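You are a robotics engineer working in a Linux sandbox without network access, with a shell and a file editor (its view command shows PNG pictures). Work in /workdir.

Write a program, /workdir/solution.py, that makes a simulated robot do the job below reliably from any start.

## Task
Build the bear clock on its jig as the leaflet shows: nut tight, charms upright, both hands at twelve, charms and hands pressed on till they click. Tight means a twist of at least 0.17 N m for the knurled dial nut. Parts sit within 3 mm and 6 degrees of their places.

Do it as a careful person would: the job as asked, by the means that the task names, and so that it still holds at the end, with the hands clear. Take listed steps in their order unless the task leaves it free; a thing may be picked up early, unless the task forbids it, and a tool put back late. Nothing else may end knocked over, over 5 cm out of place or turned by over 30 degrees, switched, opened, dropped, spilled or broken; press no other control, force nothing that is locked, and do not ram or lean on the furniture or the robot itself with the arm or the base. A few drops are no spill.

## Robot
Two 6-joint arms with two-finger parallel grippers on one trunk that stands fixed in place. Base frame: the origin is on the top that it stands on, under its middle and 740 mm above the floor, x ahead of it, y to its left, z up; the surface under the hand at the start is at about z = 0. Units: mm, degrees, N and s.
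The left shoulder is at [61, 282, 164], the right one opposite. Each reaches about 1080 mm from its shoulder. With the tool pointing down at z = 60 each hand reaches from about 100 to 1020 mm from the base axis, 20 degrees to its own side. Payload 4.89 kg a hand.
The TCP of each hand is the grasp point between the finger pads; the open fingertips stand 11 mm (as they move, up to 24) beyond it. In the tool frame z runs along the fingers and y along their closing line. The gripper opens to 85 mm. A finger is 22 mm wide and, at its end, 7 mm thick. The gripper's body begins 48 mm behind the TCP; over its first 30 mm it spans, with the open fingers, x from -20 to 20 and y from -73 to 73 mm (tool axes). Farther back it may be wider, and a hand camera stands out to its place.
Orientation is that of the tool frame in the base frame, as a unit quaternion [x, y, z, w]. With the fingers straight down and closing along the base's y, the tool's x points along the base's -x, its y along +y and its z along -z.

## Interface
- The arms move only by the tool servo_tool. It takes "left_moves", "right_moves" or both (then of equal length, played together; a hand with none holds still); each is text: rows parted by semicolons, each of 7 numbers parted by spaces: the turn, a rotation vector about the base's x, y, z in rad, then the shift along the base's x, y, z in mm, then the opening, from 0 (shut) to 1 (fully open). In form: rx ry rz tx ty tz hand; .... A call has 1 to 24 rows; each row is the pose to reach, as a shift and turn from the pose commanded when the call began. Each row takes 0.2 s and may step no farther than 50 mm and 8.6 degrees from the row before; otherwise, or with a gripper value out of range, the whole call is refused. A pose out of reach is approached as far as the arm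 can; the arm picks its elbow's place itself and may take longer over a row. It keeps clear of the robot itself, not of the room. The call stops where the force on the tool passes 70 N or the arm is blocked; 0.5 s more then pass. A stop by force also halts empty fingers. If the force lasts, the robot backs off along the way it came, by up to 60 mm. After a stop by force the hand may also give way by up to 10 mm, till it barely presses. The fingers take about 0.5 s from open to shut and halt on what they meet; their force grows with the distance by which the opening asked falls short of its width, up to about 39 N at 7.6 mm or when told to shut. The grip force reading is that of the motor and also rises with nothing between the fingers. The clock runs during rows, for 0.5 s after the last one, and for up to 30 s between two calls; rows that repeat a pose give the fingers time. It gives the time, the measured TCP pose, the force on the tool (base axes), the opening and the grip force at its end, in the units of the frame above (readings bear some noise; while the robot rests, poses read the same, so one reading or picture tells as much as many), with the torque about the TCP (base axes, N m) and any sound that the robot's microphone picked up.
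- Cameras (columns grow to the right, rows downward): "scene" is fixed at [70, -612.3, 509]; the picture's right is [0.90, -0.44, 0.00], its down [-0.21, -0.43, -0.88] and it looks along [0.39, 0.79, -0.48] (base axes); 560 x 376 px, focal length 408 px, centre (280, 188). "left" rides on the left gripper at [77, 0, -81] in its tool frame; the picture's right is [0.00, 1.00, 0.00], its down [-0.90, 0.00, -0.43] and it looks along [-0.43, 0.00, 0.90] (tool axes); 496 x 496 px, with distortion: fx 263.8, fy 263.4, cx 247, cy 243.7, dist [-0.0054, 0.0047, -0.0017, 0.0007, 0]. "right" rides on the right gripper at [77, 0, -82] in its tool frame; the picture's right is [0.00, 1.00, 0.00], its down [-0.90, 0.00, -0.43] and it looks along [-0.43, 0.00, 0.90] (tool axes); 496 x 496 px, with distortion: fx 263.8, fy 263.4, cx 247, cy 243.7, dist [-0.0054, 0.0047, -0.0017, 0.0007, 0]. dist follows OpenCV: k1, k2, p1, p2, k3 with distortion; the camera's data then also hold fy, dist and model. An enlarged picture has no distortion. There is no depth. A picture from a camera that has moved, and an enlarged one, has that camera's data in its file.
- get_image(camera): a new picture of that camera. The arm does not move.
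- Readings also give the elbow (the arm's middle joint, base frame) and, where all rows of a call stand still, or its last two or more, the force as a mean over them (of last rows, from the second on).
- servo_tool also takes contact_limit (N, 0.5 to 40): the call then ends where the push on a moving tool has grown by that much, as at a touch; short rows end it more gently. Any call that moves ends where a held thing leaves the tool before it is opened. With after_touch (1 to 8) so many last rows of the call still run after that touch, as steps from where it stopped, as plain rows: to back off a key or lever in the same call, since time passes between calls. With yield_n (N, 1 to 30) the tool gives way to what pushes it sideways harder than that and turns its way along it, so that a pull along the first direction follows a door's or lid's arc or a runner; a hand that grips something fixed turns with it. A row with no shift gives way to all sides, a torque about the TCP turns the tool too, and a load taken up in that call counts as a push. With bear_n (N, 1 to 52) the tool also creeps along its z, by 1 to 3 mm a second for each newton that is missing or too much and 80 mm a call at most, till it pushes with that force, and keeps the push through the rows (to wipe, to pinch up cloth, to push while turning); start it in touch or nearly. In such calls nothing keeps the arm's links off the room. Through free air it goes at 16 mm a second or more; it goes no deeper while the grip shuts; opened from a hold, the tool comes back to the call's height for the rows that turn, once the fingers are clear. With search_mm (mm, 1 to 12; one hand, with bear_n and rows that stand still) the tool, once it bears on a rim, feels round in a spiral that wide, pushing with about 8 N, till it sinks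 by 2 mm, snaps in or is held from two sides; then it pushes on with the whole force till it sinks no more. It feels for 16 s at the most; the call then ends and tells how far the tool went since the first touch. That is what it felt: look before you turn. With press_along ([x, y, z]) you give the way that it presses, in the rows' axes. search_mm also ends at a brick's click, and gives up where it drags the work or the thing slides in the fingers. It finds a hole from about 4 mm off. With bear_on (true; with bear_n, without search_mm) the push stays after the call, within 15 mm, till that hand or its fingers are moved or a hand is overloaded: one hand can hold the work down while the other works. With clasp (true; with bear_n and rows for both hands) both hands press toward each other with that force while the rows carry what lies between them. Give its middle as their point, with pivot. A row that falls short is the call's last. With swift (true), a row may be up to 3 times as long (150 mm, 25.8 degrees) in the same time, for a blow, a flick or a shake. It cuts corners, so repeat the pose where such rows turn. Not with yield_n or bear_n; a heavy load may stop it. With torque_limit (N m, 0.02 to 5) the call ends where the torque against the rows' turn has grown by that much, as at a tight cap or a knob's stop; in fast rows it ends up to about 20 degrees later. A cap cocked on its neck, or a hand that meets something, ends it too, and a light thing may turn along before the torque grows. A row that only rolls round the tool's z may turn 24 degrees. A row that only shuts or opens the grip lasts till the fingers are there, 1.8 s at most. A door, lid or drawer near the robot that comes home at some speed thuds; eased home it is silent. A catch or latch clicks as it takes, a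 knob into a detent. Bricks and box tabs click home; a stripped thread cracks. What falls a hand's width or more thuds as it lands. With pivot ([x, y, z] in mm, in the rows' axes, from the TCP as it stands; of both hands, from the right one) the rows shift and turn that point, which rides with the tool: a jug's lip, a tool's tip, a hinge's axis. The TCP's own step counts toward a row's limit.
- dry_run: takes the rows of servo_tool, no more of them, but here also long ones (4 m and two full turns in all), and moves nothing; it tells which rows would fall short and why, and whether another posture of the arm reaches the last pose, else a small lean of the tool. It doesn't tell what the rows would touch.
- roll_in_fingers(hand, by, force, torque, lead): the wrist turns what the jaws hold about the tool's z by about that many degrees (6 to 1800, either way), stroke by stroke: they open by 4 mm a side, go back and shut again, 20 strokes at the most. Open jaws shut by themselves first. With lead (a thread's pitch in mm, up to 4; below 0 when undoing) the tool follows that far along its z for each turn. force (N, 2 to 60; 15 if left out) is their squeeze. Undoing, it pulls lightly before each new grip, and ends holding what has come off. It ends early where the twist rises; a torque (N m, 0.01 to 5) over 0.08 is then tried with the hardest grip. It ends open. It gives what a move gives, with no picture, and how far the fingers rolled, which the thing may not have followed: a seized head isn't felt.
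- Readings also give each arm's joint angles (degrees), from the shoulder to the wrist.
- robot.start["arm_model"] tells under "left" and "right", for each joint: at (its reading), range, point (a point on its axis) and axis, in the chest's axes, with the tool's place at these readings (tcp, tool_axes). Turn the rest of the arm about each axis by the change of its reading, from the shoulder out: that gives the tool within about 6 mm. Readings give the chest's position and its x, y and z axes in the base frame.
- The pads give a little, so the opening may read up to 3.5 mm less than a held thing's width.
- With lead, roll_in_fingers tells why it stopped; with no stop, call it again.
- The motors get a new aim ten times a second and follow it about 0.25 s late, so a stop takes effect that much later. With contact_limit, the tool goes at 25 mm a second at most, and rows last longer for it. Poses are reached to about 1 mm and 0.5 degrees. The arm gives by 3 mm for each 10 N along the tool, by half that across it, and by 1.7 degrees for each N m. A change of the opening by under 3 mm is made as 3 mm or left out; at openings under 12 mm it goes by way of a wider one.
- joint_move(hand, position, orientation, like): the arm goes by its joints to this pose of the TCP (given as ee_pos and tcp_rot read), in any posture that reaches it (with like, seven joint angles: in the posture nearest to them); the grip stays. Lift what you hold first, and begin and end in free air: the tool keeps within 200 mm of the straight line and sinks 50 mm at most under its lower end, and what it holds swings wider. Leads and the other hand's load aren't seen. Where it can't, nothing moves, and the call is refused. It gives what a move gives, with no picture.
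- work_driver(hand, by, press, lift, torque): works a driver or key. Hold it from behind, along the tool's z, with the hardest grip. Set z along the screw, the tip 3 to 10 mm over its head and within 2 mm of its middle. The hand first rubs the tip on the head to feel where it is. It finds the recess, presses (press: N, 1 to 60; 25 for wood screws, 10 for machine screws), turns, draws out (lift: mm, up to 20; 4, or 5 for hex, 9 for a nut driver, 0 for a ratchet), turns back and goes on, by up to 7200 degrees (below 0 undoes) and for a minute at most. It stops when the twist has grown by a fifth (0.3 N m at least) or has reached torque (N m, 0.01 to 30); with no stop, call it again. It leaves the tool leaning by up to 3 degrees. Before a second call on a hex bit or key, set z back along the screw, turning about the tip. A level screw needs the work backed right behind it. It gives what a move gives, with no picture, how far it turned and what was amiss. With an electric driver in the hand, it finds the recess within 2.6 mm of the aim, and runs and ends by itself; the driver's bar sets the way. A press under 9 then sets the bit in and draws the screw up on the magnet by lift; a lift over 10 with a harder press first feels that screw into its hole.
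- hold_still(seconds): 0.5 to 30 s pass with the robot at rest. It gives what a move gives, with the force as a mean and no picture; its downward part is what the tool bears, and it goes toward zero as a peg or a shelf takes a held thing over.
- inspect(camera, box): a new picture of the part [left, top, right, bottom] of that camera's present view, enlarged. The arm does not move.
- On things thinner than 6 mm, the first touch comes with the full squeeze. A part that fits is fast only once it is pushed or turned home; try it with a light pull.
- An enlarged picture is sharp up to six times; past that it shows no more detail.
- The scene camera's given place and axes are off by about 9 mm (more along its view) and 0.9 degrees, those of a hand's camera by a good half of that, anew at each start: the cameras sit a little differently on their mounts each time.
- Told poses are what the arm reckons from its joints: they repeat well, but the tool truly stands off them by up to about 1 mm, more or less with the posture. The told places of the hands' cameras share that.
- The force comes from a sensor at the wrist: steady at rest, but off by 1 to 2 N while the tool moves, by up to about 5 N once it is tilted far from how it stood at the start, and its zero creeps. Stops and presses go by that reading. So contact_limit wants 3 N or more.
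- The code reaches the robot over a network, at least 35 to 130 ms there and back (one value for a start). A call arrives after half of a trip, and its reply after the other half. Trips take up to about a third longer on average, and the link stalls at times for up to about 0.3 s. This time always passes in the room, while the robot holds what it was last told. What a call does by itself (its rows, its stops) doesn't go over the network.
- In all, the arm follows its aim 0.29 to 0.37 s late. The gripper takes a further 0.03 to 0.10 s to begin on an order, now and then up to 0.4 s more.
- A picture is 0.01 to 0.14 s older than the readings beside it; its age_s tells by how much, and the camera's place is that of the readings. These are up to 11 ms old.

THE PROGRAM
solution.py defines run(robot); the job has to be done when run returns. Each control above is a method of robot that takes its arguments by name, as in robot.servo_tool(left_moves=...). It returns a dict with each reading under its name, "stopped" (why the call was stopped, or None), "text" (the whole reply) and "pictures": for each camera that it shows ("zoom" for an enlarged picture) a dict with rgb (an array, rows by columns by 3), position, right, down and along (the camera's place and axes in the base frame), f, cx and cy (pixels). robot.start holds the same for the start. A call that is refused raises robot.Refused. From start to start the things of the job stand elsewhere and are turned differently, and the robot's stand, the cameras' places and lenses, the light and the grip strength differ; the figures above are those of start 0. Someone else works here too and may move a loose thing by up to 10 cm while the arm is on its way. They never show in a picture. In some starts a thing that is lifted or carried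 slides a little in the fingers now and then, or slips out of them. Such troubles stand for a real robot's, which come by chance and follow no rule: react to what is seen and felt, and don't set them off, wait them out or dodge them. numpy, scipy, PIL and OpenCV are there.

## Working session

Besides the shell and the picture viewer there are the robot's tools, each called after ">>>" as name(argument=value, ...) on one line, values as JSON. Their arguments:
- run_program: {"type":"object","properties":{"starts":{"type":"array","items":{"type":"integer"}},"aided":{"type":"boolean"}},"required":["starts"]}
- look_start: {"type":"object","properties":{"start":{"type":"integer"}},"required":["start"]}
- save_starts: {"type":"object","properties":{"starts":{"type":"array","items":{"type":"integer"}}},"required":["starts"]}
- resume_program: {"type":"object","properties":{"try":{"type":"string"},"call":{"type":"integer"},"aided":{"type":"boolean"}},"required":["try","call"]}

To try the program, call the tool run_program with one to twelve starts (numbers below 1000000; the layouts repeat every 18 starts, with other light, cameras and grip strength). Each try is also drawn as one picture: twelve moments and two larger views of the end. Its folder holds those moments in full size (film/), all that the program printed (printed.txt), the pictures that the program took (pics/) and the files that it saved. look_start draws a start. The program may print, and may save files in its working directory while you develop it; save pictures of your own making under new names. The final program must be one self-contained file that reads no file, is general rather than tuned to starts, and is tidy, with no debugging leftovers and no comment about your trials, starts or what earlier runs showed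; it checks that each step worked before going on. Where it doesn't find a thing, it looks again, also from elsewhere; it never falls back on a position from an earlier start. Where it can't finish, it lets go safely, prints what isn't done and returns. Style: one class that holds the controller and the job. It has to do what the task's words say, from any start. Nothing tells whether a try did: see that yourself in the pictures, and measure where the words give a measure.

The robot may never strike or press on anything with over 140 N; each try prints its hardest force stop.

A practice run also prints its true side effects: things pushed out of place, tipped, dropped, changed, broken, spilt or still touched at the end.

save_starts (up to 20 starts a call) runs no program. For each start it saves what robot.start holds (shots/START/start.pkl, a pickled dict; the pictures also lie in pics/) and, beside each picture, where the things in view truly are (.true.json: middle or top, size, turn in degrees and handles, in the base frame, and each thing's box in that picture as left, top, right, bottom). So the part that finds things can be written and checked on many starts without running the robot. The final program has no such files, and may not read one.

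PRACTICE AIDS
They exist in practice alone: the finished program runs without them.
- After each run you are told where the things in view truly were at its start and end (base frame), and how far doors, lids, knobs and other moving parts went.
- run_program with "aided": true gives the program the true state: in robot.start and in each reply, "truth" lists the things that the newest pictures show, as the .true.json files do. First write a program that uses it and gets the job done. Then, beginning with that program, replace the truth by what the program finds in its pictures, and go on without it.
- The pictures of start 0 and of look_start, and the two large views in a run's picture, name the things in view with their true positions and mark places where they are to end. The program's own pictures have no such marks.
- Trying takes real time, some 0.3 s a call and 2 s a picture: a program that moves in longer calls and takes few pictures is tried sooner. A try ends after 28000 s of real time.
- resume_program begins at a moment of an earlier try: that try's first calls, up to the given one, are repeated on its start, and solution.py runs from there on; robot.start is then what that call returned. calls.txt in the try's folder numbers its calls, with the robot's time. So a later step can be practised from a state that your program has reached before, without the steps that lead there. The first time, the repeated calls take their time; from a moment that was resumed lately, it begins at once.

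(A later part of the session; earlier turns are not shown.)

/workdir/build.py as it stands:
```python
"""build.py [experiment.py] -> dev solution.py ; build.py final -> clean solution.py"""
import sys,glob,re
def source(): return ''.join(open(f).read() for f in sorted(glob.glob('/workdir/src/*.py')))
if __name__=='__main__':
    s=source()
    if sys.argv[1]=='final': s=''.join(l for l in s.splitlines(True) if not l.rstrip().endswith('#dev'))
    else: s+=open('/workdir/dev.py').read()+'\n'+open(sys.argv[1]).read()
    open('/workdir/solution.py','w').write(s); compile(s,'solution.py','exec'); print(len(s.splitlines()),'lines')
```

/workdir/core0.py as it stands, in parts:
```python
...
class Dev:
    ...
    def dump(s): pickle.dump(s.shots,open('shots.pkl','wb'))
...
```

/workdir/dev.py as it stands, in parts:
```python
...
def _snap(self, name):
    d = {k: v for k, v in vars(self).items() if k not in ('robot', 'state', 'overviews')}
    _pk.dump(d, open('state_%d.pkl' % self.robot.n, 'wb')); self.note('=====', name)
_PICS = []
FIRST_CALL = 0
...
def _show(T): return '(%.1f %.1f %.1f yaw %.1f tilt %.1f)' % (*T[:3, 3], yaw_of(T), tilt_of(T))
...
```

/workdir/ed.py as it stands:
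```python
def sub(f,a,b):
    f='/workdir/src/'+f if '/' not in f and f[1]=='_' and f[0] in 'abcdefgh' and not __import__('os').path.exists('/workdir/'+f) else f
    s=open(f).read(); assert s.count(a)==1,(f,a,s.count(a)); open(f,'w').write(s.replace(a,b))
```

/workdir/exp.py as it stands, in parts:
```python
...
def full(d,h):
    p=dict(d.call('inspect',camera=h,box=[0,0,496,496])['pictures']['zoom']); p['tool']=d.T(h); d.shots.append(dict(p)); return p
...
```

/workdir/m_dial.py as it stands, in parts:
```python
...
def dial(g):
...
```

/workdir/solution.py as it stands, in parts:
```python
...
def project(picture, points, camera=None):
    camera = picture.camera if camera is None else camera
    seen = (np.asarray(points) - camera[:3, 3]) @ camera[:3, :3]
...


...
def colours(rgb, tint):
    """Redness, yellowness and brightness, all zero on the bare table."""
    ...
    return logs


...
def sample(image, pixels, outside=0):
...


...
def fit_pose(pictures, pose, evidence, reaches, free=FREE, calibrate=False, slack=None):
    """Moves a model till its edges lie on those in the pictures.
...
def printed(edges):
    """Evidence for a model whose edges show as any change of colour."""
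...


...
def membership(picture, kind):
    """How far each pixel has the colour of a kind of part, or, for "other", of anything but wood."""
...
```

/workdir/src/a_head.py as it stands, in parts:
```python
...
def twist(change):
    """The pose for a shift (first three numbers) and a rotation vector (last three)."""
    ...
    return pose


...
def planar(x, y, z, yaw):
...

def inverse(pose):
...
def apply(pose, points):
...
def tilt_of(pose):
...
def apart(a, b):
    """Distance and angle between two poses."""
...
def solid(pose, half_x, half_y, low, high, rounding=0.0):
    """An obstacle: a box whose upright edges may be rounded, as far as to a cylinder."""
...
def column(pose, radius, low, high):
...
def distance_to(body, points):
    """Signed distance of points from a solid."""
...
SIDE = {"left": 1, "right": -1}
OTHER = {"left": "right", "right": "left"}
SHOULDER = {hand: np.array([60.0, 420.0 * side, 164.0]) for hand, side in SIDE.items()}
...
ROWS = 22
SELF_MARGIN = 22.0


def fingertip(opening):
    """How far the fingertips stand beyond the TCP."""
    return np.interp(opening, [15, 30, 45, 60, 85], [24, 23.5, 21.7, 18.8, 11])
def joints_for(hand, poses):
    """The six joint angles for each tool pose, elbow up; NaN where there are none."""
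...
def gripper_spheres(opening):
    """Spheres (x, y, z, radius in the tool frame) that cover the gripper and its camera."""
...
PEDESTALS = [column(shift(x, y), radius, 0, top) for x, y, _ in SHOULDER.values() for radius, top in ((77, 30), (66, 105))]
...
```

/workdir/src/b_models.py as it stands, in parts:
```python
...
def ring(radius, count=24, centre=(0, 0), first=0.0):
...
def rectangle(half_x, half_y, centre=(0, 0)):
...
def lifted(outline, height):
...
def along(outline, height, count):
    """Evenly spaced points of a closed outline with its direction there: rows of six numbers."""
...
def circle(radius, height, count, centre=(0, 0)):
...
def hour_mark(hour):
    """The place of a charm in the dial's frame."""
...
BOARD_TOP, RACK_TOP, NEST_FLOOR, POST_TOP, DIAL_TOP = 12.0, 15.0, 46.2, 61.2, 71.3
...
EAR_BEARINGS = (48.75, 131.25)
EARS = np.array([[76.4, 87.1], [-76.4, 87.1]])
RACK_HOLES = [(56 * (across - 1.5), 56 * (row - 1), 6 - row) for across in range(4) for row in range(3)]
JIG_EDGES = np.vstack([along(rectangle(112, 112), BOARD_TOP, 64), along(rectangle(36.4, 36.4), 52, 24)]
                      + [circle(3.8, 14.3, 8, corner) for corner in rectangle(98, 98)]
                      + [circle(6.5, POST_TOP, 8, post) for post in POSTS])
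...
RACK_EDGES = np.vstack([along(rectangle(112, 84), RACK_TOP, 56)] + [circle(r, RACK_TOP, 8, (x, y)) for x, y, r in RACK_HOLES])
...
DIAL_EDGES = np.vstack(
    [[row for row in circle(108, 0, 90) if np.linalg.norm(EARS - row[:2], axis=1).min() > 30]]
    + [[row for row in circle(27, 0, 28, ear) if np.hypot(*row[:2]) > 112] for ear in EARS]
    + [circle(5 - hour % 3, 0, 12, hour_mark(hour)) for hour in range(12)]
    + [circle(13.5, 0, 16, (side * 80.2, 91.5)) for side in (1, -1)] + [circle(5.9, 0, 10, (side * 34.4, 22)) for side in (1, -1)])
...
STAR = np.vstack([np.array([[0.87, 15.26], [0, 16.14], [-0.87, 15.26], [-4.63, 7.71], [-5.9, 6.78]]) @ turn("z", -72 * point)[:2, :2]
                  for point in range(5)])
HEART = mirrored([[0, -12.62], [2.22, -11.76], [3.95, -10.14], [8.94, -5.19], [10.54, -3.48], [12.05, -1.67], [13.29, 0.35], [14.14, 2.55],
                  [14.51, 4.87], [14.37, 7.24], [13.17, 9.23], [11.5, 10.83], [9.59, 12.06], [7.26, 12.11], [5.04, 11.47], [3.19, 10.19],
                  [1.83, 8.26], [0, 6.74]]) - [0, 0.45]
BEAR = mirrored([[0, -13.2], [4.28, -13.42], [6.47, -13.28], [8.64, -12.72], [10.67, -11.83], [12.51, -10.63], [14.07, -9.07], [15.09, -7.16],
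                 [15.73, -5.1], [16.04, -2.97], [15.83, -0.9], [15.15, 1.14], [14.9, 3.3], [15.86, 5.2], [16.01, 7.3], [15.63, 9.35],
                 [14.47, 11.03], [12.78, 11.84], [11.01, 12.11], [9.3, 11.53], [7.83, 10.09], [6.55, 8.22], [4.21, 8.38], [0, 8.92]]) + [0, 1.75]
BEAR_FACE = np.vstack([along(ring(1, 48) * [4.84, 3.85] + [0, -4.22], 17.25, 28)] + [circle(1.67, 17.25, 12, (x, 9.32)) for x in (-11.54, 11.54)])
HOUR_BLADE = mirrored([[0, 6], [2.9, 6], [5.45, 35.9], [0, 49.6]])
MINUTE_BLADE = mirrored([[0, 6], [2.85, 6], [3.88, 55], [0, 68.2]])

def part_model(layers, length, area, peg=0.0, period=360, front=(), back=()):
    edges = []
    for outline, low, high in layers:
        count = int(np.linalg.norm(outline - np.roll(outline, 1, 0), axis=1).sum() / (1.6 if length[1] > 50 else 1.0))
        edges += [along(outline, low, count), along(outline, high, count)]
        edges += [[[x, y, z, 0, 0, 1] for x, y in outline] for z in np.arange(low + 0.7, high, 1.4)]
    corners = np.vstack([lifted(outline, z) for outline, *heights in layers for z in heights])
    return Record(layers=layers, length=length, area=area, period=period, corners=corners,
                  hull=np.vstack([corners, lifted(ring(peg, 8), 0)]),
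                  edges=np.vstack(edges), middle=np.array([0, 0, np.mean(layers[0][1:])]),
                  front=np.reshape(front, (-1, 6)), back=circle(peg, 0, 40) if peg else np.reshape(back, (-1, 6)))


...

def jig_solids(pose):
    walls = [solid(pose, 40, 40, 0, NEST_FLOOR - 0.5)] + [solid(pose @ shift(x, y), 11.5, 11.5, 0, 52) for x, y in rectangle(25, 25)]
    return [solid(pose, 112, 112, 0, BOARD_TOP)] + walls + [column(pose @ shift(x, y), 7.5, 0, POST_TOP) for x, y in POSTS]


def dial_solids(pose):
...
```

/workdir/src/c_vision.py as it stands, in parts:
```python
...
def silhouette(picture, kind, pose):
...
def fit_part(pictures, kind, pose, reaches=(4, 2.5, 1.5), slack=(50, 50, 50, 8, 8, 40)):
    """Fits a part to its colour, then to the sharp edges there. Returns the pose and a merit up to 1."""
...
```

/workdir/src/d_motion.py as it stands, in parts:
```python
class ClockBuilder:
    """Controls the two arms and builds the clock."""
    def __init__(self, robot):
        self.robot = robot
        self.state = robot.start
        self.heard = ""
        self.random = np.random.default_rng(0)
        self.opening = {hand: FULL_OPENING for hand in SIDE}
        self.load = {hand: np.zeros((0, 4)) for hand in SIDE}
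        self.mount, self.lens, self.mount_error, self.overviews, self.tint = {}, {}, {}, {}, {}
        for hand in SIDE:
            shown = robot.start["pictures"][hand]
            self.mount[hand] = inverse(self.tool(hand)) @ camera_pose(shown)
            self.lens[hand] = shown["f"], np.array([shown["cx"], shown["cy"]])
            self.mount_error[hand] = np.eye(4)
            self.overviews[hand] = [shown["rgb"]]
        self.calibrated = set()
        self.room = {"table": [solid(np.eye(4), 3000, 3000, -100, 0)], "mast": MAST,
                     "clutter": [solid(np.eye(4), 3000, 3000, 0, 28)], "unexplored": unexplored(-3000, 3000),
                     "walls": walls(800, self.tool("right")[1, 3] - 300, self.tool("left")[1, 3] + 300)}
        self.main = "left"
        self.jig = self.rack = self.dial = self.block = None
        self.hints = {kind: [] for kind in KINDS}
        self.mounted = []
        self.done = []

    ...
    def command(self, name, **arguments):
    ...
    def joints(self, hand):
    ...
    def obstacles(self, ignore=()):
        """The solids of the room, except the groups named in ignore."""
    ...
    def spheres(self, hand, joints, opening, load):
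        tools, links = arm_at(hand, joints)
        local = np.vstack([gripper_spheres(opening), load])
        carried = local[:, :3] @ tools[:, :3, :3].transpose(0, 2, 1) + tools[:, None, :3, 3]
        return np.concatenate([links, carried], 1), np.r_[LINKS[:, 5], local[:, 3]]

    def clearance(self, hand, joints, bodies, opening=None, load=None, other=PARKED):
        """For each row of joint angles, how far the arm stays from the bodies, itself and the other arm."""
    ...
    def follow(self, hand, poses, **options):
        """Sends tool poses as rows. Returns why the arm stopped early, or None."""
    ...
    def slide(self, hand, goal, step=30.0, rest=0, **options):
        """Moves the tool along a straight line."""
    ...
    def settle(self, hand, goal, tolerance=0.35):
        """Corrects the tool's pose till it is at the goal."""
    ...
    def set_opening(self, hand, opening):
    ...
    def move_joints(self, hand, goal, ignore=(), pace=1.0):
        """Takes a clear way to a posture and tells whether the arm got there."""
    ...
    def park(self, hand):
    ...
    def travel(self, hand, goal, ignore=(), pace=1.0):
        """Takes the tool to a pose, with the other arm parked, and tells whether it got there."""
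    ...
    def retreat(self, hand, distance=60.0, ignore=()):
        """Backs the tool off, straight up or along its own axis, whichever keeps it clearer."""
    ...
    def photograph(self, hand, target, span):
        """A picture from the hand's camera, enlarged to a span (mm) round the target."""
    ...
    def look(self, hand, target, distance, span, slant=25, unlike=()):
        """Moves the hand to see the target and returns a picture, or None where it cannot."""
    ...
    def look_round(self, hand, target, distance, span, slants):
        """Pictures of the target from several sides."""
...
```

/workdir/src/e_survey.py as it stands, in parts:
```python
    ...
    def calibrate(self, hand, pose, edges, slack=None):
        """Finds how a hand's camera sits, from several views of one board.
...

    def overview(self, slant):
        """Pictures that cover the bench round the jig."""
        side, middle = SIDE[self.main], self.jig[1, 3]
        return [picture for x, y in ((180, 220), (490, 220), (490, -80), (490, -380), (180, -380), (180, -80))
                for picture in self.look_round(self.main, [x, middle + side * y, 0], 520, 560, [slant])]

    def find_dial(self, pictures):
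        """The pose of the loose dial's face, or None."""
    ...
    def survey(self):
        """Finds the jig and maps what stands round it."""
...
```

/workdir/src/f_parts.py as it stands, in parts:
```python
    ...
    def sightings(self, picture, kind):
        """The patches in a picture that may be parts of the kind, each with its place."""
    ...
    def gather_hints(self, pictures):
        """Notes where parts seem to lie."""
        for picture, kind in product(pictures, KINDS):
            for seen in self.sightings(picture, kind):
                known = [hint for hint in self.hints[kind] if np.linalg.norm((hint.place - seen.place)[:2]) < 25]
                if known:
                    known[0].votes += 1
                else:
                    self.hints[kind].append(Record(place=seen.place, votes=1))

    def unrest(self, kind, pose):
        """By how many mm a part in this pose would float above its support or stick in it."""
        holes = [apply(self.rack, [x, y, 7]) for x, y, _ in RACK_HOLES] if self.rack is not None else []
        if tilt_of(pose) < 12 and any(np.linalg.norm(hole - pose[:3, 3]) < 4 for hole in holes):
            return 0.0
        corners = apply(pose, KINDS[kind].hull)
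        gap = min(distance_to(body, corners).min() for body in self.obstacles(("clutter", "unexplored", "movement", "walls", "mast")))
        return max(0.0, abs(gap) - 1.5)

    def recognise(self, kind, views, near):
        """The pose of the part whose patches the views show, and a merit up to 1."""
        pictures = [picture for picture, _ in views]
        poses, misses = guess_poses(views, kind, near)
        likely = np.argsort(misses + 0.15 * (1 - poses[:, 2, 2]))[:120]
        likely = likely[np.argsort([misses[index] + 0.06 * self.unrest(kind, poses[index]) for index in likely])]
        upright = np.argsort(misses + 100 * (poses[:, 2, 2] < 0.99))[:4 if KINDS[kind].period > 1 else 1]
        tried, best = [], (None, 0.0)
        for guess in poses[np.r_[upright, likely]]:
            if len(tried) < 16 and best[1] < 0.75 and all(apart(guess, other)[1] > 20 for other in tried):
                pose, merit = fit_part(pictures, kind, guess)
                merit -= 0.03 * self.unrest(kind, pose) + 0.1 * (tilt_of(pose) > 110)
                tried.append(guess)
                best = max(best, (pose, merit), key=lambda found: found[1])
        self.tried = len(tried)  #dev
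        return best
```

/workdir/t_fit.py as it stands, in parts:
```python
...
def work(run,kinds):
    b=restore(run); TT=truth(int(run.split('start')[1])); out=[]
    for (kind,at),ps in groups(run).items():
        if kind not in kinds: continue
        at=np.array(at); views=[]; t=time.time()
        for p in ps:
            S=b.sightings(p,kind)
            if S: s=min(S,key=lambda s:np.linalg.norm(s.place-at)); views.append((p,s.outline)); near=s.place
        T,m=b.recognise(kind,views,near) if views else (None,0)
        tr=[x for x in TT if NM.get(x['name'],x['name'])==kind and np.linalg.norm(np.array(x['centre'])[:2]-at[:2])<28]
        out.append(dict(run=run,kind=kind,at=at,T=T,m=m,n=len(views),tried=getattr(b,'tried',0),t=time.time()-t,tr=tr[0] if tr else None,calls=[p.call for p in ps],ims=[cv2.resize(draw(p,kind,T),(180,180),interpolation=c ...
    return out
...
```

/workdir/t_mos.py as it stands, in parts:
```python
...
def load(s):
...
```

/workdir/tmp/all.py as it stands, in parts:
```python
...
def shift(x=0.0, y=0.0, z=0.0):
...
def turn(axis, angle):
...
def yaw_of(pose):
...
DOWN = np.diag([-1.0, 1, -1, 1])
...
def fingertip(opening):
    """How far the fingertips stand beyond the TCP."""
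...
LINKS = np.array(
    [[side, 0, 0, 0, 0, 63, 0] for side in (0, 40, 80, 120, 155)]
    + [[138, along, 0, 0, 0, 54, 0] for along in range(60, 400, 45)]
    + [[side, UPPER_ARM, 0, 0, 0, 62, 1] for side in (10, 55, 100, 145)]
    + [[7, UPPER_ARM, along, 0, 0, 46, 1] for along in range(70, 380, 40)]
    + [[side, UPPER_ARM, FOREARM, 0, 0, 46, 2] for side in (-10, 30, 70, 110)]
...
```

```bash
cd /workdir && export OMP_NUM_THREADS=1 && python3 - <<'E'
from ed import sub
f='/workdir/src/b_models.py'
sub(f,'''def part_model(layers, length, area, peg=0.0, period=360, front=(), back=()):
''','''def grips_on(outline, height, directions):
    """Ways to grip a part by an outline: the tool's pose on it, the width, the pitch and a cost."""
    grips = []
    for direction in directions:
        points = along(outline, 0, 400)[:, :2] @ turn("z", direction)[:2, :2]
        across, depth = points[np.abs(points[:, 0]) <= 11].T
        near, far = across[depth < depth.min() + 0.6], across[depth > depth.max() - 0.6]
        skew = max(0.0, near.min() - far.max(), far.min() - near.max())
        cost = skew / 2 + (max(np.ptp(near), np.ptp(far)) < 8)
        centred = turn("z", direction) @ shift(0, (depth.min() + depth.max()) / 2, height)
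        for pitch, bite in product(range(-130, 131, 10), (5.0, 3.2, 1.5)) if skew < 6 else ():
            pose = centred @ turn("y", pitch) @ DOWN @ shift(z=bite - fingertip(np.ptp(depth)))
            grips.append(Record(pose=pose, width=np.ptp(depth), pitch=pitch, cost=cost + (5 - bite) / 2))
    return grips


def part_model(layers, length, area, directions=range(0, 360, 6), peg=0.0, period=360, front=()):
''')
a=open(f).read(); i=a.index('    return Record(layers=layers'); j=a.index('def jig_solids')
a=a[:i]+'''    middle = np.array([0, 0, np.mean(layers[0][1:])])
    return Record(layers=layers, length=length, area=area, period=period, corners=corners, middle=middle,
                  hull=np.vstack([corners, lifted(ring(peg, 8), 0)]), edges=np.vstack(edges),
                  front=np.reshape(front, (-1, 6)), back=circle(peg, 0, 40)[:40 if peg else 0],
                  grips=grips_on(layers[0][0], middle[2], directions))


ACROSS_BLADE = (66, 78, 90, 102, 114, 246, 258, 270, 282, 294)
KINDS = {
    "movement": part_model([(rectangle(28, 28), 0, 15), (rectangle(11, 11, (0, 39)), 0, 2), (rectangle(6.8, 6.8), 15, 22.5),
                            (ring(5, 16), 22.5, 35), (ring(3, 12), 35, 45), (ring(1.75, 8), 45, 53)], (55, 115), (1500, 6500),
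                           (90, 270), front=along(rectangle(28, 28), 15, 48)),
    "nut": part_model([(ring(12.35, 36), 0.6, 9.2)], (19, 36), (180, 800), range(0, 360, 15), period=1,
                      front=np.vstack([circle(5.29, 10, 40), circle(11.5, 10, 60)])),
    "bear": part_model([(BEAR, 7.85, 16.3)], (22, 48), (220, 1400), peg=4.8, front=BEAR_FACE),
    "heart": part_model([(HEART, 7.85, 16.3)], (20, 44), (200, 1200), peg=3.8),
    "star": part_model([(STAR, 7.85, 16.3)], (20, 44), (200, 1200), peg=2.8, period=72),
    "hour hand": part_model([(ring(7.97, 28), 0, 9), (HOUR_BLADE, 0.2, 2.7)], (38, 70), (250, 850), ACROSS_BLADE,
                            front=np.vstack([circle(3.05, 9, 20), circle(7.97, 9, 28)])),
    "minute hand": part_model([(ring(7.96, 28), 0, 10.8), (MINUTE_BLADE, 0.2, 2.7)], (45, 92), (250, 950), ACROSS_BLADE,
                              front=circle(7.95, 10.8, 28))}


'''+a[j:]
open(f,'w').write(a)
sub('/workdir/src/d_motion.py','return np.concatenate([links, carried], 1), np.r_[LINKS[:, 5], local[:, 3]]','return np.concatenate([links, carried], 1), np.r_[LINKS[:, 5], local[:, 3]]')
E
python3 - <<'E'
import sys; sys.path.insert(0,'/workdir')
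from lib import *
for k,m in KINDS.items():
    G=[g for g in m.grips if g.pitch==0 and abs(g.cost-round(g.cost,6))<1]
    G=G[::3]
    print(k,len(m.grips),' '.join('%d:%.1f/%.1f'%(round(yaw_of(g.pose@DOWN))%360,g.width,g.cost) for g in G if round(yaw_of(g.pose@DOWN))%360<180))
E
```

```text
movement 162 90:56.0/0.0
nut 1944 0:24.7/1.0 15:24.6/1.0 30:24.7/1.0 45:24.6/1.0 60:24.7/1.0 75:24.6/1.0 90:24.7/1.0 105:24.6/1.0 120:24.7/1.0 135:24.6/1.0 150:24.7/1.0 165:24.6/1.0
bear 3888 0:25.5/0.0 24:31.2/3.5 30:32.4/3.0 36:33.4/2.3 42:34.1/1.4 48:34.6/1.0 54:34.9/1.0 60:34.9/1.0 66:34.8/1.0 72:34.3/1.0 78:33.7/1.1 84:32.9/2.1 90:32.1/0.0 96:32.9/2.1 102:33.7/1.1 108:34.3/1.0 114:34.8/1.0 120:34.9/1.0 126:34.9/1.0 132:34.6/1.0 138:34.1/1.4 144:33.4/2.3 150:32.4/3.0 156:31.2/3.5
heart 4860 0:24.7/0.0 6:25.5/2.3 12:26.1/1.4 18:26.4/1.0 24:26.6/1.0 30:26.5/1.0 36:26.3/1.0 42:26.0/0.0 48:26.1/0.0 54:26.8/0.0 60:27.4/1.0 66:28.1/1.0 72:28.6/1.0 78:28.9/1.0 84:29.0/1.0 90:29.0/1.0 96:29.0/1.0 102:28.9/1.0 108:28.6/1.0 114:28.1/1.0 120:27.4/1.0 126:26.8/0.0 132:26.1/0.0 138:26.0/0.0 144:26.3/1.0 150:26.5/1.0 156:26.6/1.0 162:26.4/1.0 168:26.1/1.4 174:25.5/2.3
star 4860 0:29.1/0.0 6:30.0/3.2 12:30.5/1.8 18:30.6/1.0 24:30.4/1.7 30:29.9/3.1 36:29.1/0.0 42:30.0/3.2 48:30.5/1.8 54:30.6/1.0 60:30.4/1.7 66:29.9/3.1 72:29.1/0.0 78:30.0/3.2 84:30.5/1.8 90:30.6/1.0 96:30.4/1.7 102:29.9/3.1 108:29.1/0.0 114:30.0/3.2 120:30.5/1.8 126:30.6/1.0 132:30.4/1.7 138:29.9/3.1 144:29.1/0.0 150:30.0/3.2 156:30.5/1.8 162:30.6/1.0 168:30.4/1.7 174:29.9/3.1
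hour hand 810 66:15.9/1.0 78:15.9/1.0 90:15.9/1.0 102:15.9/1.0 114:15.9/1.0
minute hand 810 66:15.9/1.0 78:15.9/1.0 90:15.9/1.0 102:15.9/1.0 114:15.9/1.0
```

```bash
cd /workdir && export OMP_NUM_THREADS=1 && python3 - <<'E'
from ed import sub
f='/workdir/src/f_parts.py'
sub(f,'''    def recognise(self, kind, views, near):
        """The pose of the part whose patches the views show, and a merit up to 1."""
        pictures = [picture for picture, _ in views]
''','''    def recognise(self, kind, pictures, views, near):
        """The pose of the part whose patches the views show, and a merit up to 1."""
''')
sub(f,'''    def unrest(self, kind, pose):
        """By how many mm a part in this pose would float above its support or stick in it."""
        holes = [apply(self.rack, [x, y, 7]) for x, y, _ in RACK_HOLES] if self.rack is not None else []
        if tilt_of(pose) < 12 and any(np.linalg.norm(hole - pose[:3, 3]) < 4 for hole in holes):
            return 0.0
        corners = apply(pose, KINDS[kind].hull)
        gap = min(distance_to(body, corners).min() for body in self.obstacles(("clutter", "unexplored", "movement", "walls", "mast")))
        return max(0.0, abs(gap) - 1.5)
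''','''    def floating(self, kind, pose):
        """How far a part in this pose is above its support. A peg may stick in a hole of a board."""
        bodies = self.obstacles(("clutter", "unexplored", "movement", "walls", "mast"))
        whole, body = (min(distance_to(body, apply(pose, points)).min() for body in bodies)
                       for points in (KINDS[kind].hull, KINDS[kind].corners))
        return body - 0.35 if whole < -4 and tilt_of(pose) < 12 and pose[2, 3] > 4 else whole

    def unrest(self, kind, pose):
        return max(0.0, abs(self.floating(kind, pose)) - 1.5)
''')
a=open(f).read()
a=a.replace('''        """Notes where parts seem to lie."""
        for picture, kind in product(pictures, KINDS):
''','''        """Notes where parts seem to lie."""
        for picture, kind in product(pictures, self.hints):
''').replace('''                    self.hints[kind].append(Record(place=seen.place, votes=1))
''','''                    self.hints[kind].append(Record(place=seen.place, votes=1))
        self.room["movement"] = [column(shift(*hint.place[:2]), 52, 0, 56) for hint in self.hints.get("movement", ())]

    def forget(self, kind, place):
        self.hints[kind] = [hint for hint in self.hints[kind] if np.linalg.norm((hint.place - place)[:2]) > 25]
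''')
a+='''
    def examine(self, hand, kind, place):
        """Looks closely at a place from up to three sides. Returns the part that lies there, or None."""
        pictures, views = [], []
        for slant in (32, 32, 20):
            picture = self.look(hand, place, 160 + KINDS[kind].length[1], 90 + KINDS[kind].length[1], slant, pictures)
            if picture is None:
                break
            pictures.append(picture)
            seen = sorted(self.sightings(picture, kind), key=lambda patch: np.linalg.norm(patch.place - place))
            if seen and np.linalg.norm(seen[0].place - place) < (25 if views else 50):
                views.append((picture, seen[0].outline))
                place = seen[0].place
            if len(pictures) > 1:
                pose, merit = self.recognise(kind, pictures, views, place) if views else (None, 0.0)
                self.note("examined", kind, place, len(views), merit, pose is not None and (_show(pose), round(self.floating(kind, pose), 1)))  #dev
                if merit > (0.6 if len(pictures) == 2 else 0.45):
                    gap = self.floating(kind, pose)
                    return Record(kind=kind, pose=shift(z=-gap * (gap < 2.5)) @ pose, pictures=pictures)
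                if merit < 0.2:
                    break
        if pictures:
            self.gather_hints([self.photograph(hand, place, 480)])
        return None if pictures else False

    def locate(self, kind):
        """Finds a loose part of the kind, searching the bench again when the hints run out."""
        for slant in (None, 34, 12, 45):
            if slant:
                self.gather_hints(self.overview(slant))
            tried = [np.full(3, np.inf)]
            while True:
                hints = [hint for hint in self.hints[kind] if np.linalg.norm(tried - hint.place, axis=1).min() > 20]
                if not hints:
                    break
                place = max(hints, key=lambda hint: 60 * hint.votes - np.linalg.norm(hint.place - self.jig[:3, 3])).place
                tried.append(place)
                self.forget(kind, place)
                part = self.examine(self.main, kind, place)
                if part is False and self.enlist(OTHER[self.main]):
                    part = self.examine(OTHER[self.main], kind, place)
                if part:
                    self.forget(kind, part.pose[:3, 3])
                    return part
        raise RuntimeError("no loose %s is to be seen" % kind)
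'''
open(f,'w').write(a)
sub('/workdir/src/e_survey.py','''    def overview(self, slant):''','''    def enlist(self, hand):
        """Calibrates the camera of the second hand when it is first needed."""
        for pose, edges in ((self.rack, RACK_EDGES), (self.jig, JIG_EDGES)):
            if hand not in self.calibrated and pose is not None:
                self.calibrate(hand, pose, edges, [0.5] * 6)
        return hand in self.calibrated

    def overview(self, slant):''')
sub('/workdir/t_fit.py','b.recognise(kind,views,near)','b.recognise(kind,ps,views,near)')
E
cat > src/g_grasp.py <<'E'

    # ------------------------------------------------------------------------ picking up and putting down

    def gripper_gaps(self, tools, opening, bodies):
        """For each tool pose, how far the gripper stays from the bodies."""
        local = gripper_spheres(opening)
        centres = local[:, :3] @ tools[:, :3, :3].transpose(0, 2, 1) + tools[:, None, :3, 3]
        near = [body for body in bodies if distance_to(body, tools[:, :3, 3]).min() < 190]
        return np.min([(distance_to(body, centres) - local[:, 3] - 4 * (local[:, 3] > 10)).min(1) for body in near], 0)

    def reachable(self, hand, tools, opening, bodies, margin=0.7):
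        return self.clearance(hand, joints_for(hand, tools), bodies, opening, NO_LOAD).min() > margin

    def crowd(self, part):
        """Points round a part at which all its pictures show some other thing."""
        steps = np.arange(-54, 55, 3.0)
        points = apply(part.pose, KINDS[part.kind].middle) + np.array(list(product(steps, steps, (-8, -3, 2, 7))))
        points = points[points[:, 2] > 1]
        for picture in part.pictures:
            own = cv2.dilate(silhouette(picture, part.kind, part.pose), np.ones((15, 15), np.uint8)) > 0
            if len(points):
                points = points[sample(membership(picture, "other") * ~own * (1 - picture.robot), project(picture, points)) > 0.6]
        return points

    def grip_choices(self, part, seat):
        """Clear ways to take a part, the best first: (hand, grip, whether it can go straight to its seat)."""
        grips = KINDS[part.kind].grips
        local = np.array([grip.pose for grip in grips])
        widths, pitches, costs = np.array([(grip.width, grip.pitch, grip.cost) for grip in grips]).T
        tools = part.pose @ local
        leans = np.degrees(np.arccos(np.clip(-tools[:, 2, 2], -1, 1)))
        hints = [hint.place for group in self.hints.values() for hint in group]
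        bodies = self.obstacles(["clutter", "spindle"] + ["movement"] * (part.kind == "movement"))
        bodies += self.room.get("spindle", []) + [column(shift(*place), 17, -10, 9) for place in hints
                                                  if 60 < np.linalg.norm(place - part.pose[:3, 3]) < 200]
        around_seat = self.obstacles(["clutter", "spindle", "movement"] + ["jig"] * (part.kind == "movement"))
        usable, direct = leans < 72, np.abs(pitches) <= 10 * (part.kind not in ("movement", "nut"))
        for width in np.unique(widths.round()):
            group = (widths.round() == width) & usable
            if group.any():
                usable[group] = np.minimum(*(self.gripper_gaps(tools[group], width + extra, bodies) for extra in (0, PLAY))) > 0.9
            group &= usable & direct
            if group.any():
                direct[group] = self.gripper_gaps(seat @ local[group], width + 5, around_seat) > 0.9
        crowd = self.crowd(part)
        for index in np.flatnonzero(usable):
            x, y, z = apply(inverse(tools[index]), crowd).T
            swept = (np.abs(x) < 13) & (np.abs(y) < (widths[index] + PLAY) / 2 + 9) & (z < fingertip(widths[index]) + 1)
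            costs[index] += min(swept.sum(), 40) / 4
        costs += leans / 25 + np.maximum(pitches / 25, -pitches / 12)
        for failed in self.failed_grips:
            costs += 3 * (np.linalg.norm(tools[:, :3, 3] - failed[:3, 3], axis=1) < 25) * (np.abs(tools[:, :3, 1] @ failed[:3, 1]) > 0.95)
        choices = []
        for hand, straight, extra in ((self.main, True, 0), (self.main, False, 6), (OTHER[self.main], False, 10)):
            effort = np.abs(joints_for(hand, tools) - self.joints(hand))[:, 5] / 300
            choices += [(costs[index] + extra + effort[index], index, hand, straight)
                        for index in np.flatnonzero(usable & np.isfinite(effort) & (direct | (not straight)))]
        for cost, index, hand, straight in sorted(choices):
            tool, width = tools[index], widths[index]
            way = [tool, tool @ shift(z=-20), tool @ shift(z=-STANDOFF), shift(z=12) @ tool @ shift(z=-STANDOFF)]
            if (self.reachable(hand, way, width + PLAY, bodies)
                    and (not straight or self.reachable(hand, [shift(z=z) @ seat @ local[index] for z in (0, 50)], width + 5, around_seat))):
                self.note("grip", hand, straight, "cost", cost, "dir", round(yaw_of(local[index] @ DOWN)), "pitch", pitches[index], "lean", leans[index], "crowd", len(crowd))  #dev
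                yield hand, grips[index], straight

    def holding(self, hand):
        return self.width(hand) > 6 and self.opening[hand] == 0

    def let_go(self, hand, play=7.0):
        self.set_opening(hand, self.width(hand) + play)
        self.load[hand] = NO_LOAD

    def carry(self, hand, points, radius):
        self.load[hand] = np.c_[points, np.full(len(points), radius)]

    def pick(self, hand, part, grip):
        """From the stand-off, checks that the part is still there and lifts it. Tells whether it is held."""
        model, standoff = KINDS[part.kind], self.tool(hand)
        picture = self.photograph(hand, apply(part.pose, model.middle), model.length[1] + 45)
        pose, merit = fit_part([picture], part.kind, part.pose, slack=(4, 4, 0.05, 0.5, 0.5, 4))
        self.note("standoff", merit, _show(pose), (pose - part.pose)[:3, 3])  #dev
        if merit < 0.35 or apart(pose, part.pose)[0] > 6:
            return False
        goal = pose @ grip.pose
        self.slide(hand, goal @ shift(z=-18))
        self.slide(hand, goal, step=4, rest=1, contact_limit=7)
        reached = apart(self.tool(hand), goal)[0]
        self.note("down", reached, self.state["stopped"] is not None)  #dev
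        if reached < 2.5:
            self.set_opening(hand, 0)
            self.note("shut", self.width(hand), grip.width)  #dev
            if abs(self.width(hand) - grip.width) < 4:
                self.follow(hand, [shift(z=rise) @ goal @ shift(z=-back) for rise, back in ((4, 0), (12, 0), (12, 18), (12, STANDOFF))])
                self.carry(hand, apply(inverse(grip.pose), model.hull[::max(1, len(model.hull) // 24)]), 3)
                return self.holding(hand)
            self.set_opening(hand, grip.width + PLAY)
        self.failed_grips.append(goal)
        self.slide(hand, standoff, step=15)
        return False

    def measure_held(self, hand, kind, held):
        """How a part sits in the fingers, starting from how it is thought to; None if it cannot be told."""
        tool, model = self.tool(hand), KINDS[kind]
        picture = self.photograph(hand, apply(tool @ held, model.middle), model.length[1] + 25)
        pads, best = shift(z=fingertip(self.width(hand)) - 3), (None, 0.0)
        for x, z, angle in [(0, 0, 0), *product((0, -5, 5), (0, 4), (0, -18, 18))]:
            if best[1] < 0.6:
                guess = tool @ shift(x, 0, z) @ pads @ turn("y", angle) @ inverse(pads) @ held
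                best = max(best, fit_part([picture], kind, guess, slack=(3, 3, 3, 5, 5, 10)), key=lambda found: found[1])
        self.note("held", best[1], best[0] is not None and _show(inverse(tool @ held) @ best[0]))  #dev
        return inverse(tool) @ best[0] if best[1] > 0.35 else None

    def free_spots(self):
        """Places on the bare table within easy reach of the main arm, the roomiest first."""
        side, bodies = SIDE[self.main], self.obstacles(("table", "clutter")) + PEDESTALS
        spots = np.array([(x, self.jig[1, 3] - side * y, 0) for x in range(200, 601, 20) for y in range(-200, 561, 20)], float)
        spots = spots[np.abs(np.linalg.norm(spots - SHOULDER[self.main], axis=1) - 530) < 190]
        room = np.min([distance_to(body, spots + [0, 0, 5]) for body in bodies], 0)
        for group in self.hints.values():
            for hint in group:
                room = np.minimum(room, np.linalg.norm(spots - hint.place, axis=1) - 35)
        bare = np.zeros(len(spots))
        for picture in self.bench:
            table = (np.hypot(picture.colours[..., 0], picture.colours[..., 1]) < 0.12) * (1 - picture.robot)
            around = spots[:, None] + lifted(np.vstack([ring(12, 6), ring(26, 12), ring(40, 18)]), 0)
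            bare = np.maximum(bare, sample(table.astype(np.float32), project(picture, around)).mean(1))
        merit = np.minimum(room, 80) + 300 * bare + self.random.uniform(0, 10, len(spots))
        return spots[np.argsort(-merit)[:(room > 20).sum()]]

    def set_down(self, hand, kind, held):
        """Puts the held part on a free spot, as nearly face up as the gripper allows."""
        model, width, bodies = KINDS[kind], self.width(hand), self.obstacles(("clutter",))
        face = held[:3, 2] * (-1 if model.period == 1 and held[2, 2] > 0 else 1)
        level = np.degrees(np.arcsin(face[1]))
        wanted = np.degrees(np.arctan2(face[0], -face[2]))
        spots = self.free_spots()
        for short, spot, yaw in product((0, 20, 40, 60, 80), spots[:60], range(0, 360, 30)):
            lean = wanted - np.sign(wanted) * min(short, abs(wanted))
            tool = turn("z", yaw) @ turn("y", lean) @ DOWN
            tool = twist([0, 0, 0, *(np.cross(tool[:3, :3] @ face, [0, 0, 1]) * 57.3 * (short == 0) * (abs(level) < 25))]) @ tool
            spheres = gripper_spheres(width + 7)
            lowest = min(apply(tool @ held, model.hull)[:, 2].min(), (apply(tool, spheres[:, :3])[:, 2] - 1.2 * spheres[:, 3]).min() - 1)
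            drop = apply(tool @ held, model.hull)[:, 2].min() - lowest
            tool = shift(*(spot - apply(tool @ held, model.middle))[:2], -lowest) @ tool
            way = [shift(z=45) @ tool, tool, tool @ shift(z=-STANDOFF)]
            if drop < 1 + short / 5 and self.reachable(hand, way, width + 7, bodies, 0.5) and self.travel(hand, way[0]):
                self.note("set down", spot, "short", short, "lean", lean, "drop", drop)  #dev
                self.slide(hand, shift(z=6) @ tool)
                self.slide(hand, shift(z=-3 * (drop == 0)) @ tool, step=1.2, contact_limit=3.5)
                self.let_go(hand)
                self.slide(hand, shift(z=8) @ way[2], step=15)
                self.hints[kind].append(Record(place=spot + [0, 0, 10], votes=20))
                return
            if not self.holding(hand):
                return
        raise RuntimeError("there is no room to put the %s down" % kind)

    def recover(self, hand, kind, places):
        """After a part was missed or lost: looks afresh at the places where it may be."""
        self.load[hand] = NO_LOAD
        self.set_opening(hand, 50)
        if self.clearance(hand, self.joints(hand), self.obstacles())[0] < 10:
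            self.retreat(hand, 50, ("clutter",))
        for place in places:
            self.forget(kind, place)
            self.gather_hints(self.look_round(hand, [*place[:2], 10], 360, 480, [25]))
E
cat > src/h_job.py <<'E'

    # ------------------------------------------------------------------------ fitting small parts

    def sight_base(self, hand, kind, target, hiding=()):
        """Measures, from where the hand is, the thing that a part goes on: the jig or the dial."""
        picture = self.photograph(hand, target, 340)
        for part in [*self.mounted, *hiding]:
            picture.robot[cv2.dilate(silhouette(picture, *part), np.ones((5, 5), np.uint8)) > 0] = 1
        pose, edges = (self.jig, JIG_EDGES) if kind == "movement" else (self.dial, DIAL_EDGES)
        seen, agreement, _ = fit_pose([picture], pose, printed(edges), [4, 3, 2, 1.5, 1, 0.7], slack=[3, 3, 1, 0.1, 0.1, 3])
        self.note("base", agreement, _show(seen))  #dev
        return seen if agreement > 0.3 else pose

    def seat_of(self, kind, offset):
        return (self.jig if kind == "movement" else self.dial) @ offset

    def hold_over(self, hand, kind, offset, held):
        """Carries a part over its seat and measures both.

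        Returns how the part is held, and the tool's pose with the part seated, which is None
        where the part sits too badly in the fingers.
        """
        model, seat = KINDS[kind], self.seat_of(kind, offset)
        if not self.travel(hand, shift(z=ENTRY[kind] + 24) @ seat @ inverse(held)) or not self.holding(hand):
            return held, None
        measured = self.measure_held(hand, kind, held)
        if measured is None:
            return held, None
        seat = self.sight_base(hand, kind, seat[:3, 3], [(kind, self.tool(hand) @ measured)]) @ offset
        if model.period == 1:
            measured = measured @ turn("z", yaw_of(inverse(self.tool(hand) @ measured) @ seat))
        seated = seat @ inverse(measured)
        bodies = self.obstacles(["clutter", "spindle", "movement"] + ["jig"] * (kind == "movement"))
        fingers = apply(inverse(measured), gripper_spheres(self.width(hand))[:10, :3])
        fits = self.reachable(hand, seated, self.width(hand) + 5, bodies, -0.5) and fingers[:, 2].min() > model.layers[0][1] - 1.2
        return measured, seated if fits else None

    def bring(self, kind, offset):
        """Fetches a part to just above its seat. Returns how it is held and the tool's pose with it seated."""
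        for _ in range(10):
            part, seat = self.locate(kind), self.seat_of(kind, offset)
            if KINDS[kind].period == 1:
                part.pose = part.pose @ turn("x", 180 * (tilt_of(part.pose) > 90)) @ shift(z=-9.8 * (tilt_of(part.pose) > 90))
            for _, (hand, grip, straight) in zip(range(6), self.grip_choices(part, seat)):
                if self.enlist(hand):
                    self.set_opening(hand, grip.width + PLAY)
                    if self.travel(hand, part.pose @ grip.pose @ shift(z=-STANDOFF), ["movement"] * (kind == "movement")):
                        break
            else:
                self.note("NO GRIP", kind, _show(part.pose))  #dev
                continue
            places = [part.pose[:3, 3]]
            if self.pick(hand, part, grip):
                if kind == "movement":
                    self.room["movement"] = []
                held, seated = inverse(grip.pose), None
                if straight:
                    held, seated = self.hold_over(hand, kind, offset, held)
                if seated is not None:
                    return held, seated
                if self.holding(hand):
                    measured = self.measure_held(hand, kind, held)
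                    self.set_down(hand, kind, held if measured is None else measured)
                if self.opening[hand] > 0:
                    continue
                places = [self.tool(hand)[:3, 3]]
            self.note("LOST or missed", kind, self.state["stopped"])  #dev
            self.recover(hand, kind, places)
        raise RuntimeError("the %s cannot be brought to its place" % kind)

    def insert(self, hand, seated, entry, force):
        """Pushes the held part down to its seat, feeling for the way in if need be. Returns how far it is short."""
        self.slide(hand, shift(z=entry + 3) @ seated)
        self.settle(hand, shift(z=entry + 3) @ seated)
        self.heard = ""
        self.slide(hand, shift(z=-force / 2) @ seated, step=(entry + 4 + force / 2) / 20, contact_limit=force)
        self.note("pushed", (self.tool(hand) - seated)[:3, 3], self.heard, np.array(self.state[hand + "_ft_force"]))  #dev
        if self.tool(hand)[2, 3] > seated[2, 3] + 2.5 and "snap" not in self.heard and self.holding(hand):
            self.follow(hand, [self.tool(hand)] * 2, bear_n=force, search_mm=3, press_along=[0, 0, -1])
            self.note("SEARCHED", (self.tool(hand) - seated)[:3, 3], self.heard, np.array(self.state[hand + "_ft_force"]))  #dev
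        return self.tool(hand)[2, 3] - seated[2, 3]

    def place(self, kind, offset, force):
        """Brings a part to its seat, pushes it in with the force and lets go. Tells whether it went in."""
        hand = self.main
        held, seated = self.bring(kind, offset)
        for _ in range(3):
            if self.insert(hand, seated, ENTRY[kind], force) < 2.5 or "snap" in self.heard:
                self.let_go(hand, 6)
                self.slide(hand, shift(z=STANDOFF) @ self.tool(hand), step=12, rest=1)
                return True
            self.slide(hand, shift(z=ENTRY[kind] + 24) @ seated, step=10)
            held, seated = self.hold_over(hand, kind, offset, held) if self.holding(hand) else (held, None)
            if seated is None:
                break
        if self.holding(hand):
            self.set_down(hand, kind, held)
        else:
            self.recover(hand, kind, [self.tool(hand)[:3, 3]])
        return False

    def check_seated(self, kind, offset):
        """From above the seat: the pose of the part there, relative to the seat, or None if none is seen."""
        hand, model, seat = self.main, KINDS[kind], self.seat_of(kind, offset)
        seat = self.sight_base(hand, kind, seat[:3, 3], [(kind, seat)]) @ offset
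        picture = self.photograph(hand, apply(seat, model.middle), model.length[1] + 30)
        pose, merit = fit_part([picture], kind, seat, slack=(0.1, 0.1, 3, 0.5, 0.5, 6))
        self.note("seated", kind, merit, _show(inverse(seat) @ pose))  #dev
        return inverse(seat) @ pose if merit > 0.35 else None

    def fit(self, kind, offset, force):
        """Mounts a part and checks in a picture that it sits right."""
        for _ in range(4):
            if self.place(kind, offset, force):
                error = self.check_seated(kind, offset)
                self.mounted.append((kind, self.seat_of(kind, offset)))
                return error
        raise RuntimeError("the %s does not go into its place" % kind)

    # ------------------------------------------------------------------------ the dial

    def relocate_dial(self):
        """Looks at the loose dial afresh."""
        pictures = self.look_round(self.main, self.dial[:3, 3], 400, 480, (25, 25))
        pose, agreement, _ = fit_pose(pictures, self.dial, printed(DIAL_EDGES), [8, 5, 3, 2, 1])
        self.note("dial again", agreement, _show(pose))  #dev
        for slant in (None, 22, 35):
            if agreement < 0.5:
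                pose = self.find_dial(self.overview(slant) if slant else pictures)
                agreement = float(pose is not None)
        if pose is None:
            raise RuntimeError("the dial is nowhere to be seen")
        self.dial, self.room["dial"] = pose, dial_solids(pose)

    def take_dial(self, hand, grip):
        """Grips the dial by an ear. Tells whether it is held."""
        self.set_opening(hand, 80)
        if not self.travel(hand, self.dial @ grip @ shift(z=-STANDOFF)):
            return False
        picture = self.photograph(hand, self.dial[:3, 3], 900)
        pose, agreement, _ = fit_pose([picture], self.dial, printed(DIAL_EDGES), [4, 3, 2, 1], slack=[3, 3, 1, 0.3, 0.3, 3])
        self.note("dial standoff", agreement, _show(pose))  #dev
        if agreement < 0.4:
            return False
        self.dial = pose
        self.slide(hand, pose @ grip @ shift(z=-24))
        self.slide(hand, pose @ grip, step=4, rest=1, contact_limit=5)
        if apart(self.tool(hand), pose @ grip)[0] < 2.5:
            self.set_opening(hand, 0)
            self.note("dial shut", self.width(hand))  #dev
            if 49 < self.width(hand) < 57:
                return True
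            self.set_opening(hand, 80)
        self.slide(hand, pose @ grip @ shift(z=-STANDOFF))
        return False

    def measure_held_dial(self, hand, held):
        """How the dial hangs in the fingers, or None."""
        tool = self.tool(hand)
        picture = self.photograph(hand, apply(tool, [40, 0, 0]), 900)
        fits = [fit_pose([picture], tool @ turn("y", droop) @ held, printed(DIAL_EDGES), [6, 4, 3, 2, 1, 0.7]) for droop in (0, -6, 6, -12, 12)]
        pose, agreement, _ = max(fits, key=lambda found: found[1])
        self.note("dial held", agreement, _show(pose), _show(inverse(tool @ held) @ pose))  #dev
        if agreement < 0.4:
            return None
        held = inverse(tool) @ pose
        self.carry(hand, apply(held, lifted(np.vstack([ring(104, 40), ring(60, 14), [[0, 0]], *(ring(22, 8, ear) for ear in EARS)]), -4.5)), 6)
        return held

    def seat_dial(self, hand, grip, seat):
        """Carries the gripped dial over the spindle and lowers it on to the boss."""
        held = inverse(grip)
        self.slide(hand, shift(z=max(60, 150 - self.dial[2, 3])) @ self.tool(hand), step=8, rest=2)
        self.room["dial"] = []
        for height in (70, 48, 48):
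            measured = self.measure_held_dial(hand, held) if self.holding(hand) else None
            if measured is None:
                return
            held = measured
            self.move_joints(hand, joints_for(hand, shift(z=height) @ seat @ inverse(held))[0], pace=0.5)
        seated = seat @ inverse(held)
        self.settle(hand, shift(z=48) @ seated)
        self.slide(hand, seated, step=3, rest=2, contact_limit=5)
        for radius in (1.0, 2.0, 3.0, None):
            measured = self.measure_held_dial(hand, held)
            if radius is None or measured is None or (self.tool(hand) @ measured)[2, 3] < DIAL_TOP + 2.5:
                break
            self.note("WIGGLE", radius)  #dev
            self.follow(hand, [seat @ planar(x, y, 0, radius * (-1) ** (step // 3)) @ inverse(held)
                               for step, (x, y) in enumerate(ring(radius, 18))] + [seated] * 2)
        self.dial = seat
        self.let_go(hand, 16)
        self.slide(hand, self.tool(hand) @ shift(z=-STANDOFF - 10), step=10)

    def mount_dial(self, seat):
        hand, origin = self.main, self.dial[:3, 3]
        for _ in range(6):
            self.relocate_dial()
            distance, angle = apart(self.dial, seat)
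            if distance < 2.5 and angle < 4:
                self.gather_hints(self.look_round(hand, [*origin[:2], 20], 420, 520, (25,)))
                return
            bodies = self.obstacles(("clutter", "dial"))
            around_seat = self.obstacles(("clutter", "dial", "jig", "spindle", "mounted"))
            grips = [turn("z", bearing) @ shift(114.5, 0, 3.5) @ turn("z", flip) @ DOWN for flip in (0, 180) for bearing in EAR_BEARINGS]
            grips = [grip for grip in grips if self.reachable(hand, [self.dial @ grip, shift(z=90) @ self.dial @ grip], 54, bodies)
                     and self.reachable(hand, [seat @ grip, shift(z=80) @ seat @ grip], 80, around_seat)]
            self.note("dial grips", len(grips))  #dev
            if grips and self.take_dial(hand, grips[0]):
                self.seat_dial(hand, grips[0], seat)
        raise RuntimeError("the dial does not go on to the movement")

    # ------------------------------------------------------------------------ the job

    def mount_movement(self):
        offset = shift(z=NEST_FLOOR)
        error = self.fit("movement", offset, 8)
        del self.hints["movement"]
        self.room["movement"] = []
        self.room["spindle"] = [column(self.jig, 6, 0, NEST_FLOOR + 53), solid(self.jig, 28, 28, 0, NEST_FLOOR + 15)]
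        self.mounted = []

    def mount_nut(self):
        hand = self.main
        self.place("nut", shift(z=5.7), 6)
        axis = self.sight_base(hand, "nut", self.dial[:3, 3])
        tool = planar(*axis[:2, 3], DIAL_TOP + 5.7 + 2.2 + fingertip(25), yaw_of(self.tool(hand) @ DOWN)) @ DOWN
        self.set_opening(hand, 38)
        self.slide(hand, tool, step=8, contact_limit=8)
        self.settle(hand, tool)
        for _ in range(6):
            reply = self.command("roll_in_fingers", hand=hand, by=720, force=15, torque=0.25, lead=1.0)
            self.note("rolled", self.tool(hand)[:3, 3], reply.get("fingers rolled"), reply["stopped"])  #dev
            if "torque asked" in str(reply["stopped"]):
                break
        self.opening[hand] = self.width(hand)
        self.slide(hand, shift(z=STANDOFF) @ self.tool(hand), step=12, rest=1)
        self.check_seated("nut", np.eye(4))
        self.mounted.append(("nut", self.dial))
        self.room["mounted"] = [column(self.dial, 12.5, 0, 10)]
        del self.hints["nut"]

    def mount_charm(self, kind, hour):
        self.fit(kind, shift(*hour_mark(hour), -7.5), 20)
        self.room["mounted"].append(column(self.dial @ shift(*hour_mark(hour)), 16.5, 0, 9.5))

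    def mount_hand(self, kind, height):
        self.fit(kind, shift(z=height), 20)

    def steps(self):
        yield "movement", self.mount_movement
        yield "dial", lambda: self.mount_dial(self.jig @ shift(z=DIAL_TOP))
        yield "nut", self.mount_nut
        for first, kind in enumerate(("bear", "heart", "star")):
            for hour in range(first, 12, 3):
                yield "%s at %d" % (kind, hour or 12), lambda kind=kind, hour=hour: self.mount_charm(kind, hour)
        yield "hour hand", lambda: self.mount_hand("hour hand", 11.7)
        yield "minute hand", lambda: self.mount_hand("minute hand", 21.5)

    def build(self):
        if self.jig is None:  #dev
         self.bench = self.survey()
         self.gather_hints(self.bench)
        for name, step in self.steps():
            if name in self.done: continue  #dev
            self.snap(name)  #dev
            self.tag = name  #dev
            step()
            self.done.append(name)
        self.park(self.main)
E
python3 - <<'E'
from ed import sub
sub('/workdir/src/d_motion.py','self.load = {hand: np.zeros((0, 4)) for hand in SIDE}','self.load = {hand: NO_LOAD for hand in SIDE}')
sub('/workdir/src/d_motion.py','        self.mounted = []\n','        self.bench, self.mounted, self.failed_grips = [], [], []\n')
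sub('/workdir/src/a_head.py','SELF_MARGIN = 22.0\n','SELF_MARGIN = 22.0\nNO_LOAD = np.zeros((0, 4))\nSTANDOFF = 40.0\nPLAY = 10.0\n')
sub('/workdir/src/b_models.py','\n\ndef jig_solids','''
# How far above its seat a part first meets what it goes on.
ENTRY = {"movement": 6.0, "nut": 22.5, "bear": 7.5, "heart": 7.5, "star": 7.5, "hour hand": 16.5, "minute hand": 8.0}


def jig_solids''')
sub('/workdir/dev.py','''    d = {k: v for k, v in vars(self).items() if k not in ('robot', 'state', 'overviews')}
''','''    d = {k: v for k, v in vars(self).items() if k not in ('robot', 'state', 'overviews', 'bench')}
    if not _os.path.exists('bench.pkl'): _pk.dump([Record(**{k: (v.astype(np.float16) if k == 'colours' else v) for k, v in vars(p).items() if k not in ('smooth', 'fields', 'rgb')}) for p in self.bench], open('bench.pkl', 'wb'))
''')
E
cat > e_job.py <<'E'
def experiment(r):
    b=ClockBuilder(r); b.tag='survey'
    if RESUME:
        vars(b).update(_pk.load(open('/workdir/runs/%s/state_%d.pkl'%RESUME,'rb'))); b.bench=_pk.load(open('/workdir/runs/%s/bench.pkl'%RESUME[0],'rb'))
        b.overviews={h:[np.full((64,64,3),np.exp([4.8+b.tint[h][0],4.8,4.8-b.tint[h][1]])-4,np.float32).repeat(40,0).repeat(40,1)] if h in b.tint else b.overviews[h] for h in SIDE}
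    try: b.build()
    except RuntimeError as e: print('GAVE UP',e)
    print('done',len(b.done),'clock',b.state['clock'])
RESUME=None
E
cat > job.sh <<'E'
#!/bin/bash
# job.sh [run call] : dev build of the whole job, optionally resuming from a saved state
cd /workdir; cp e_job.py tmp/e.py
if [ -n "$1" ]; then echo "RESUME=('$1',$2); FIRST_CALL=$2" >> tmp/e.py; fi
python3 build.py tmp/e.py
E
chmod +x job.sh; ./job.sh; python3 -m pyflakes solution.py 2>&1 | head; sed -i 's/^                self.hints\[kind\].append(Record(place=spot + \[0, 0, 10\], votes=20))/&/' src/g_grasp.py
```

```text
1637 lines
python3.13: No module named pyflakes
```

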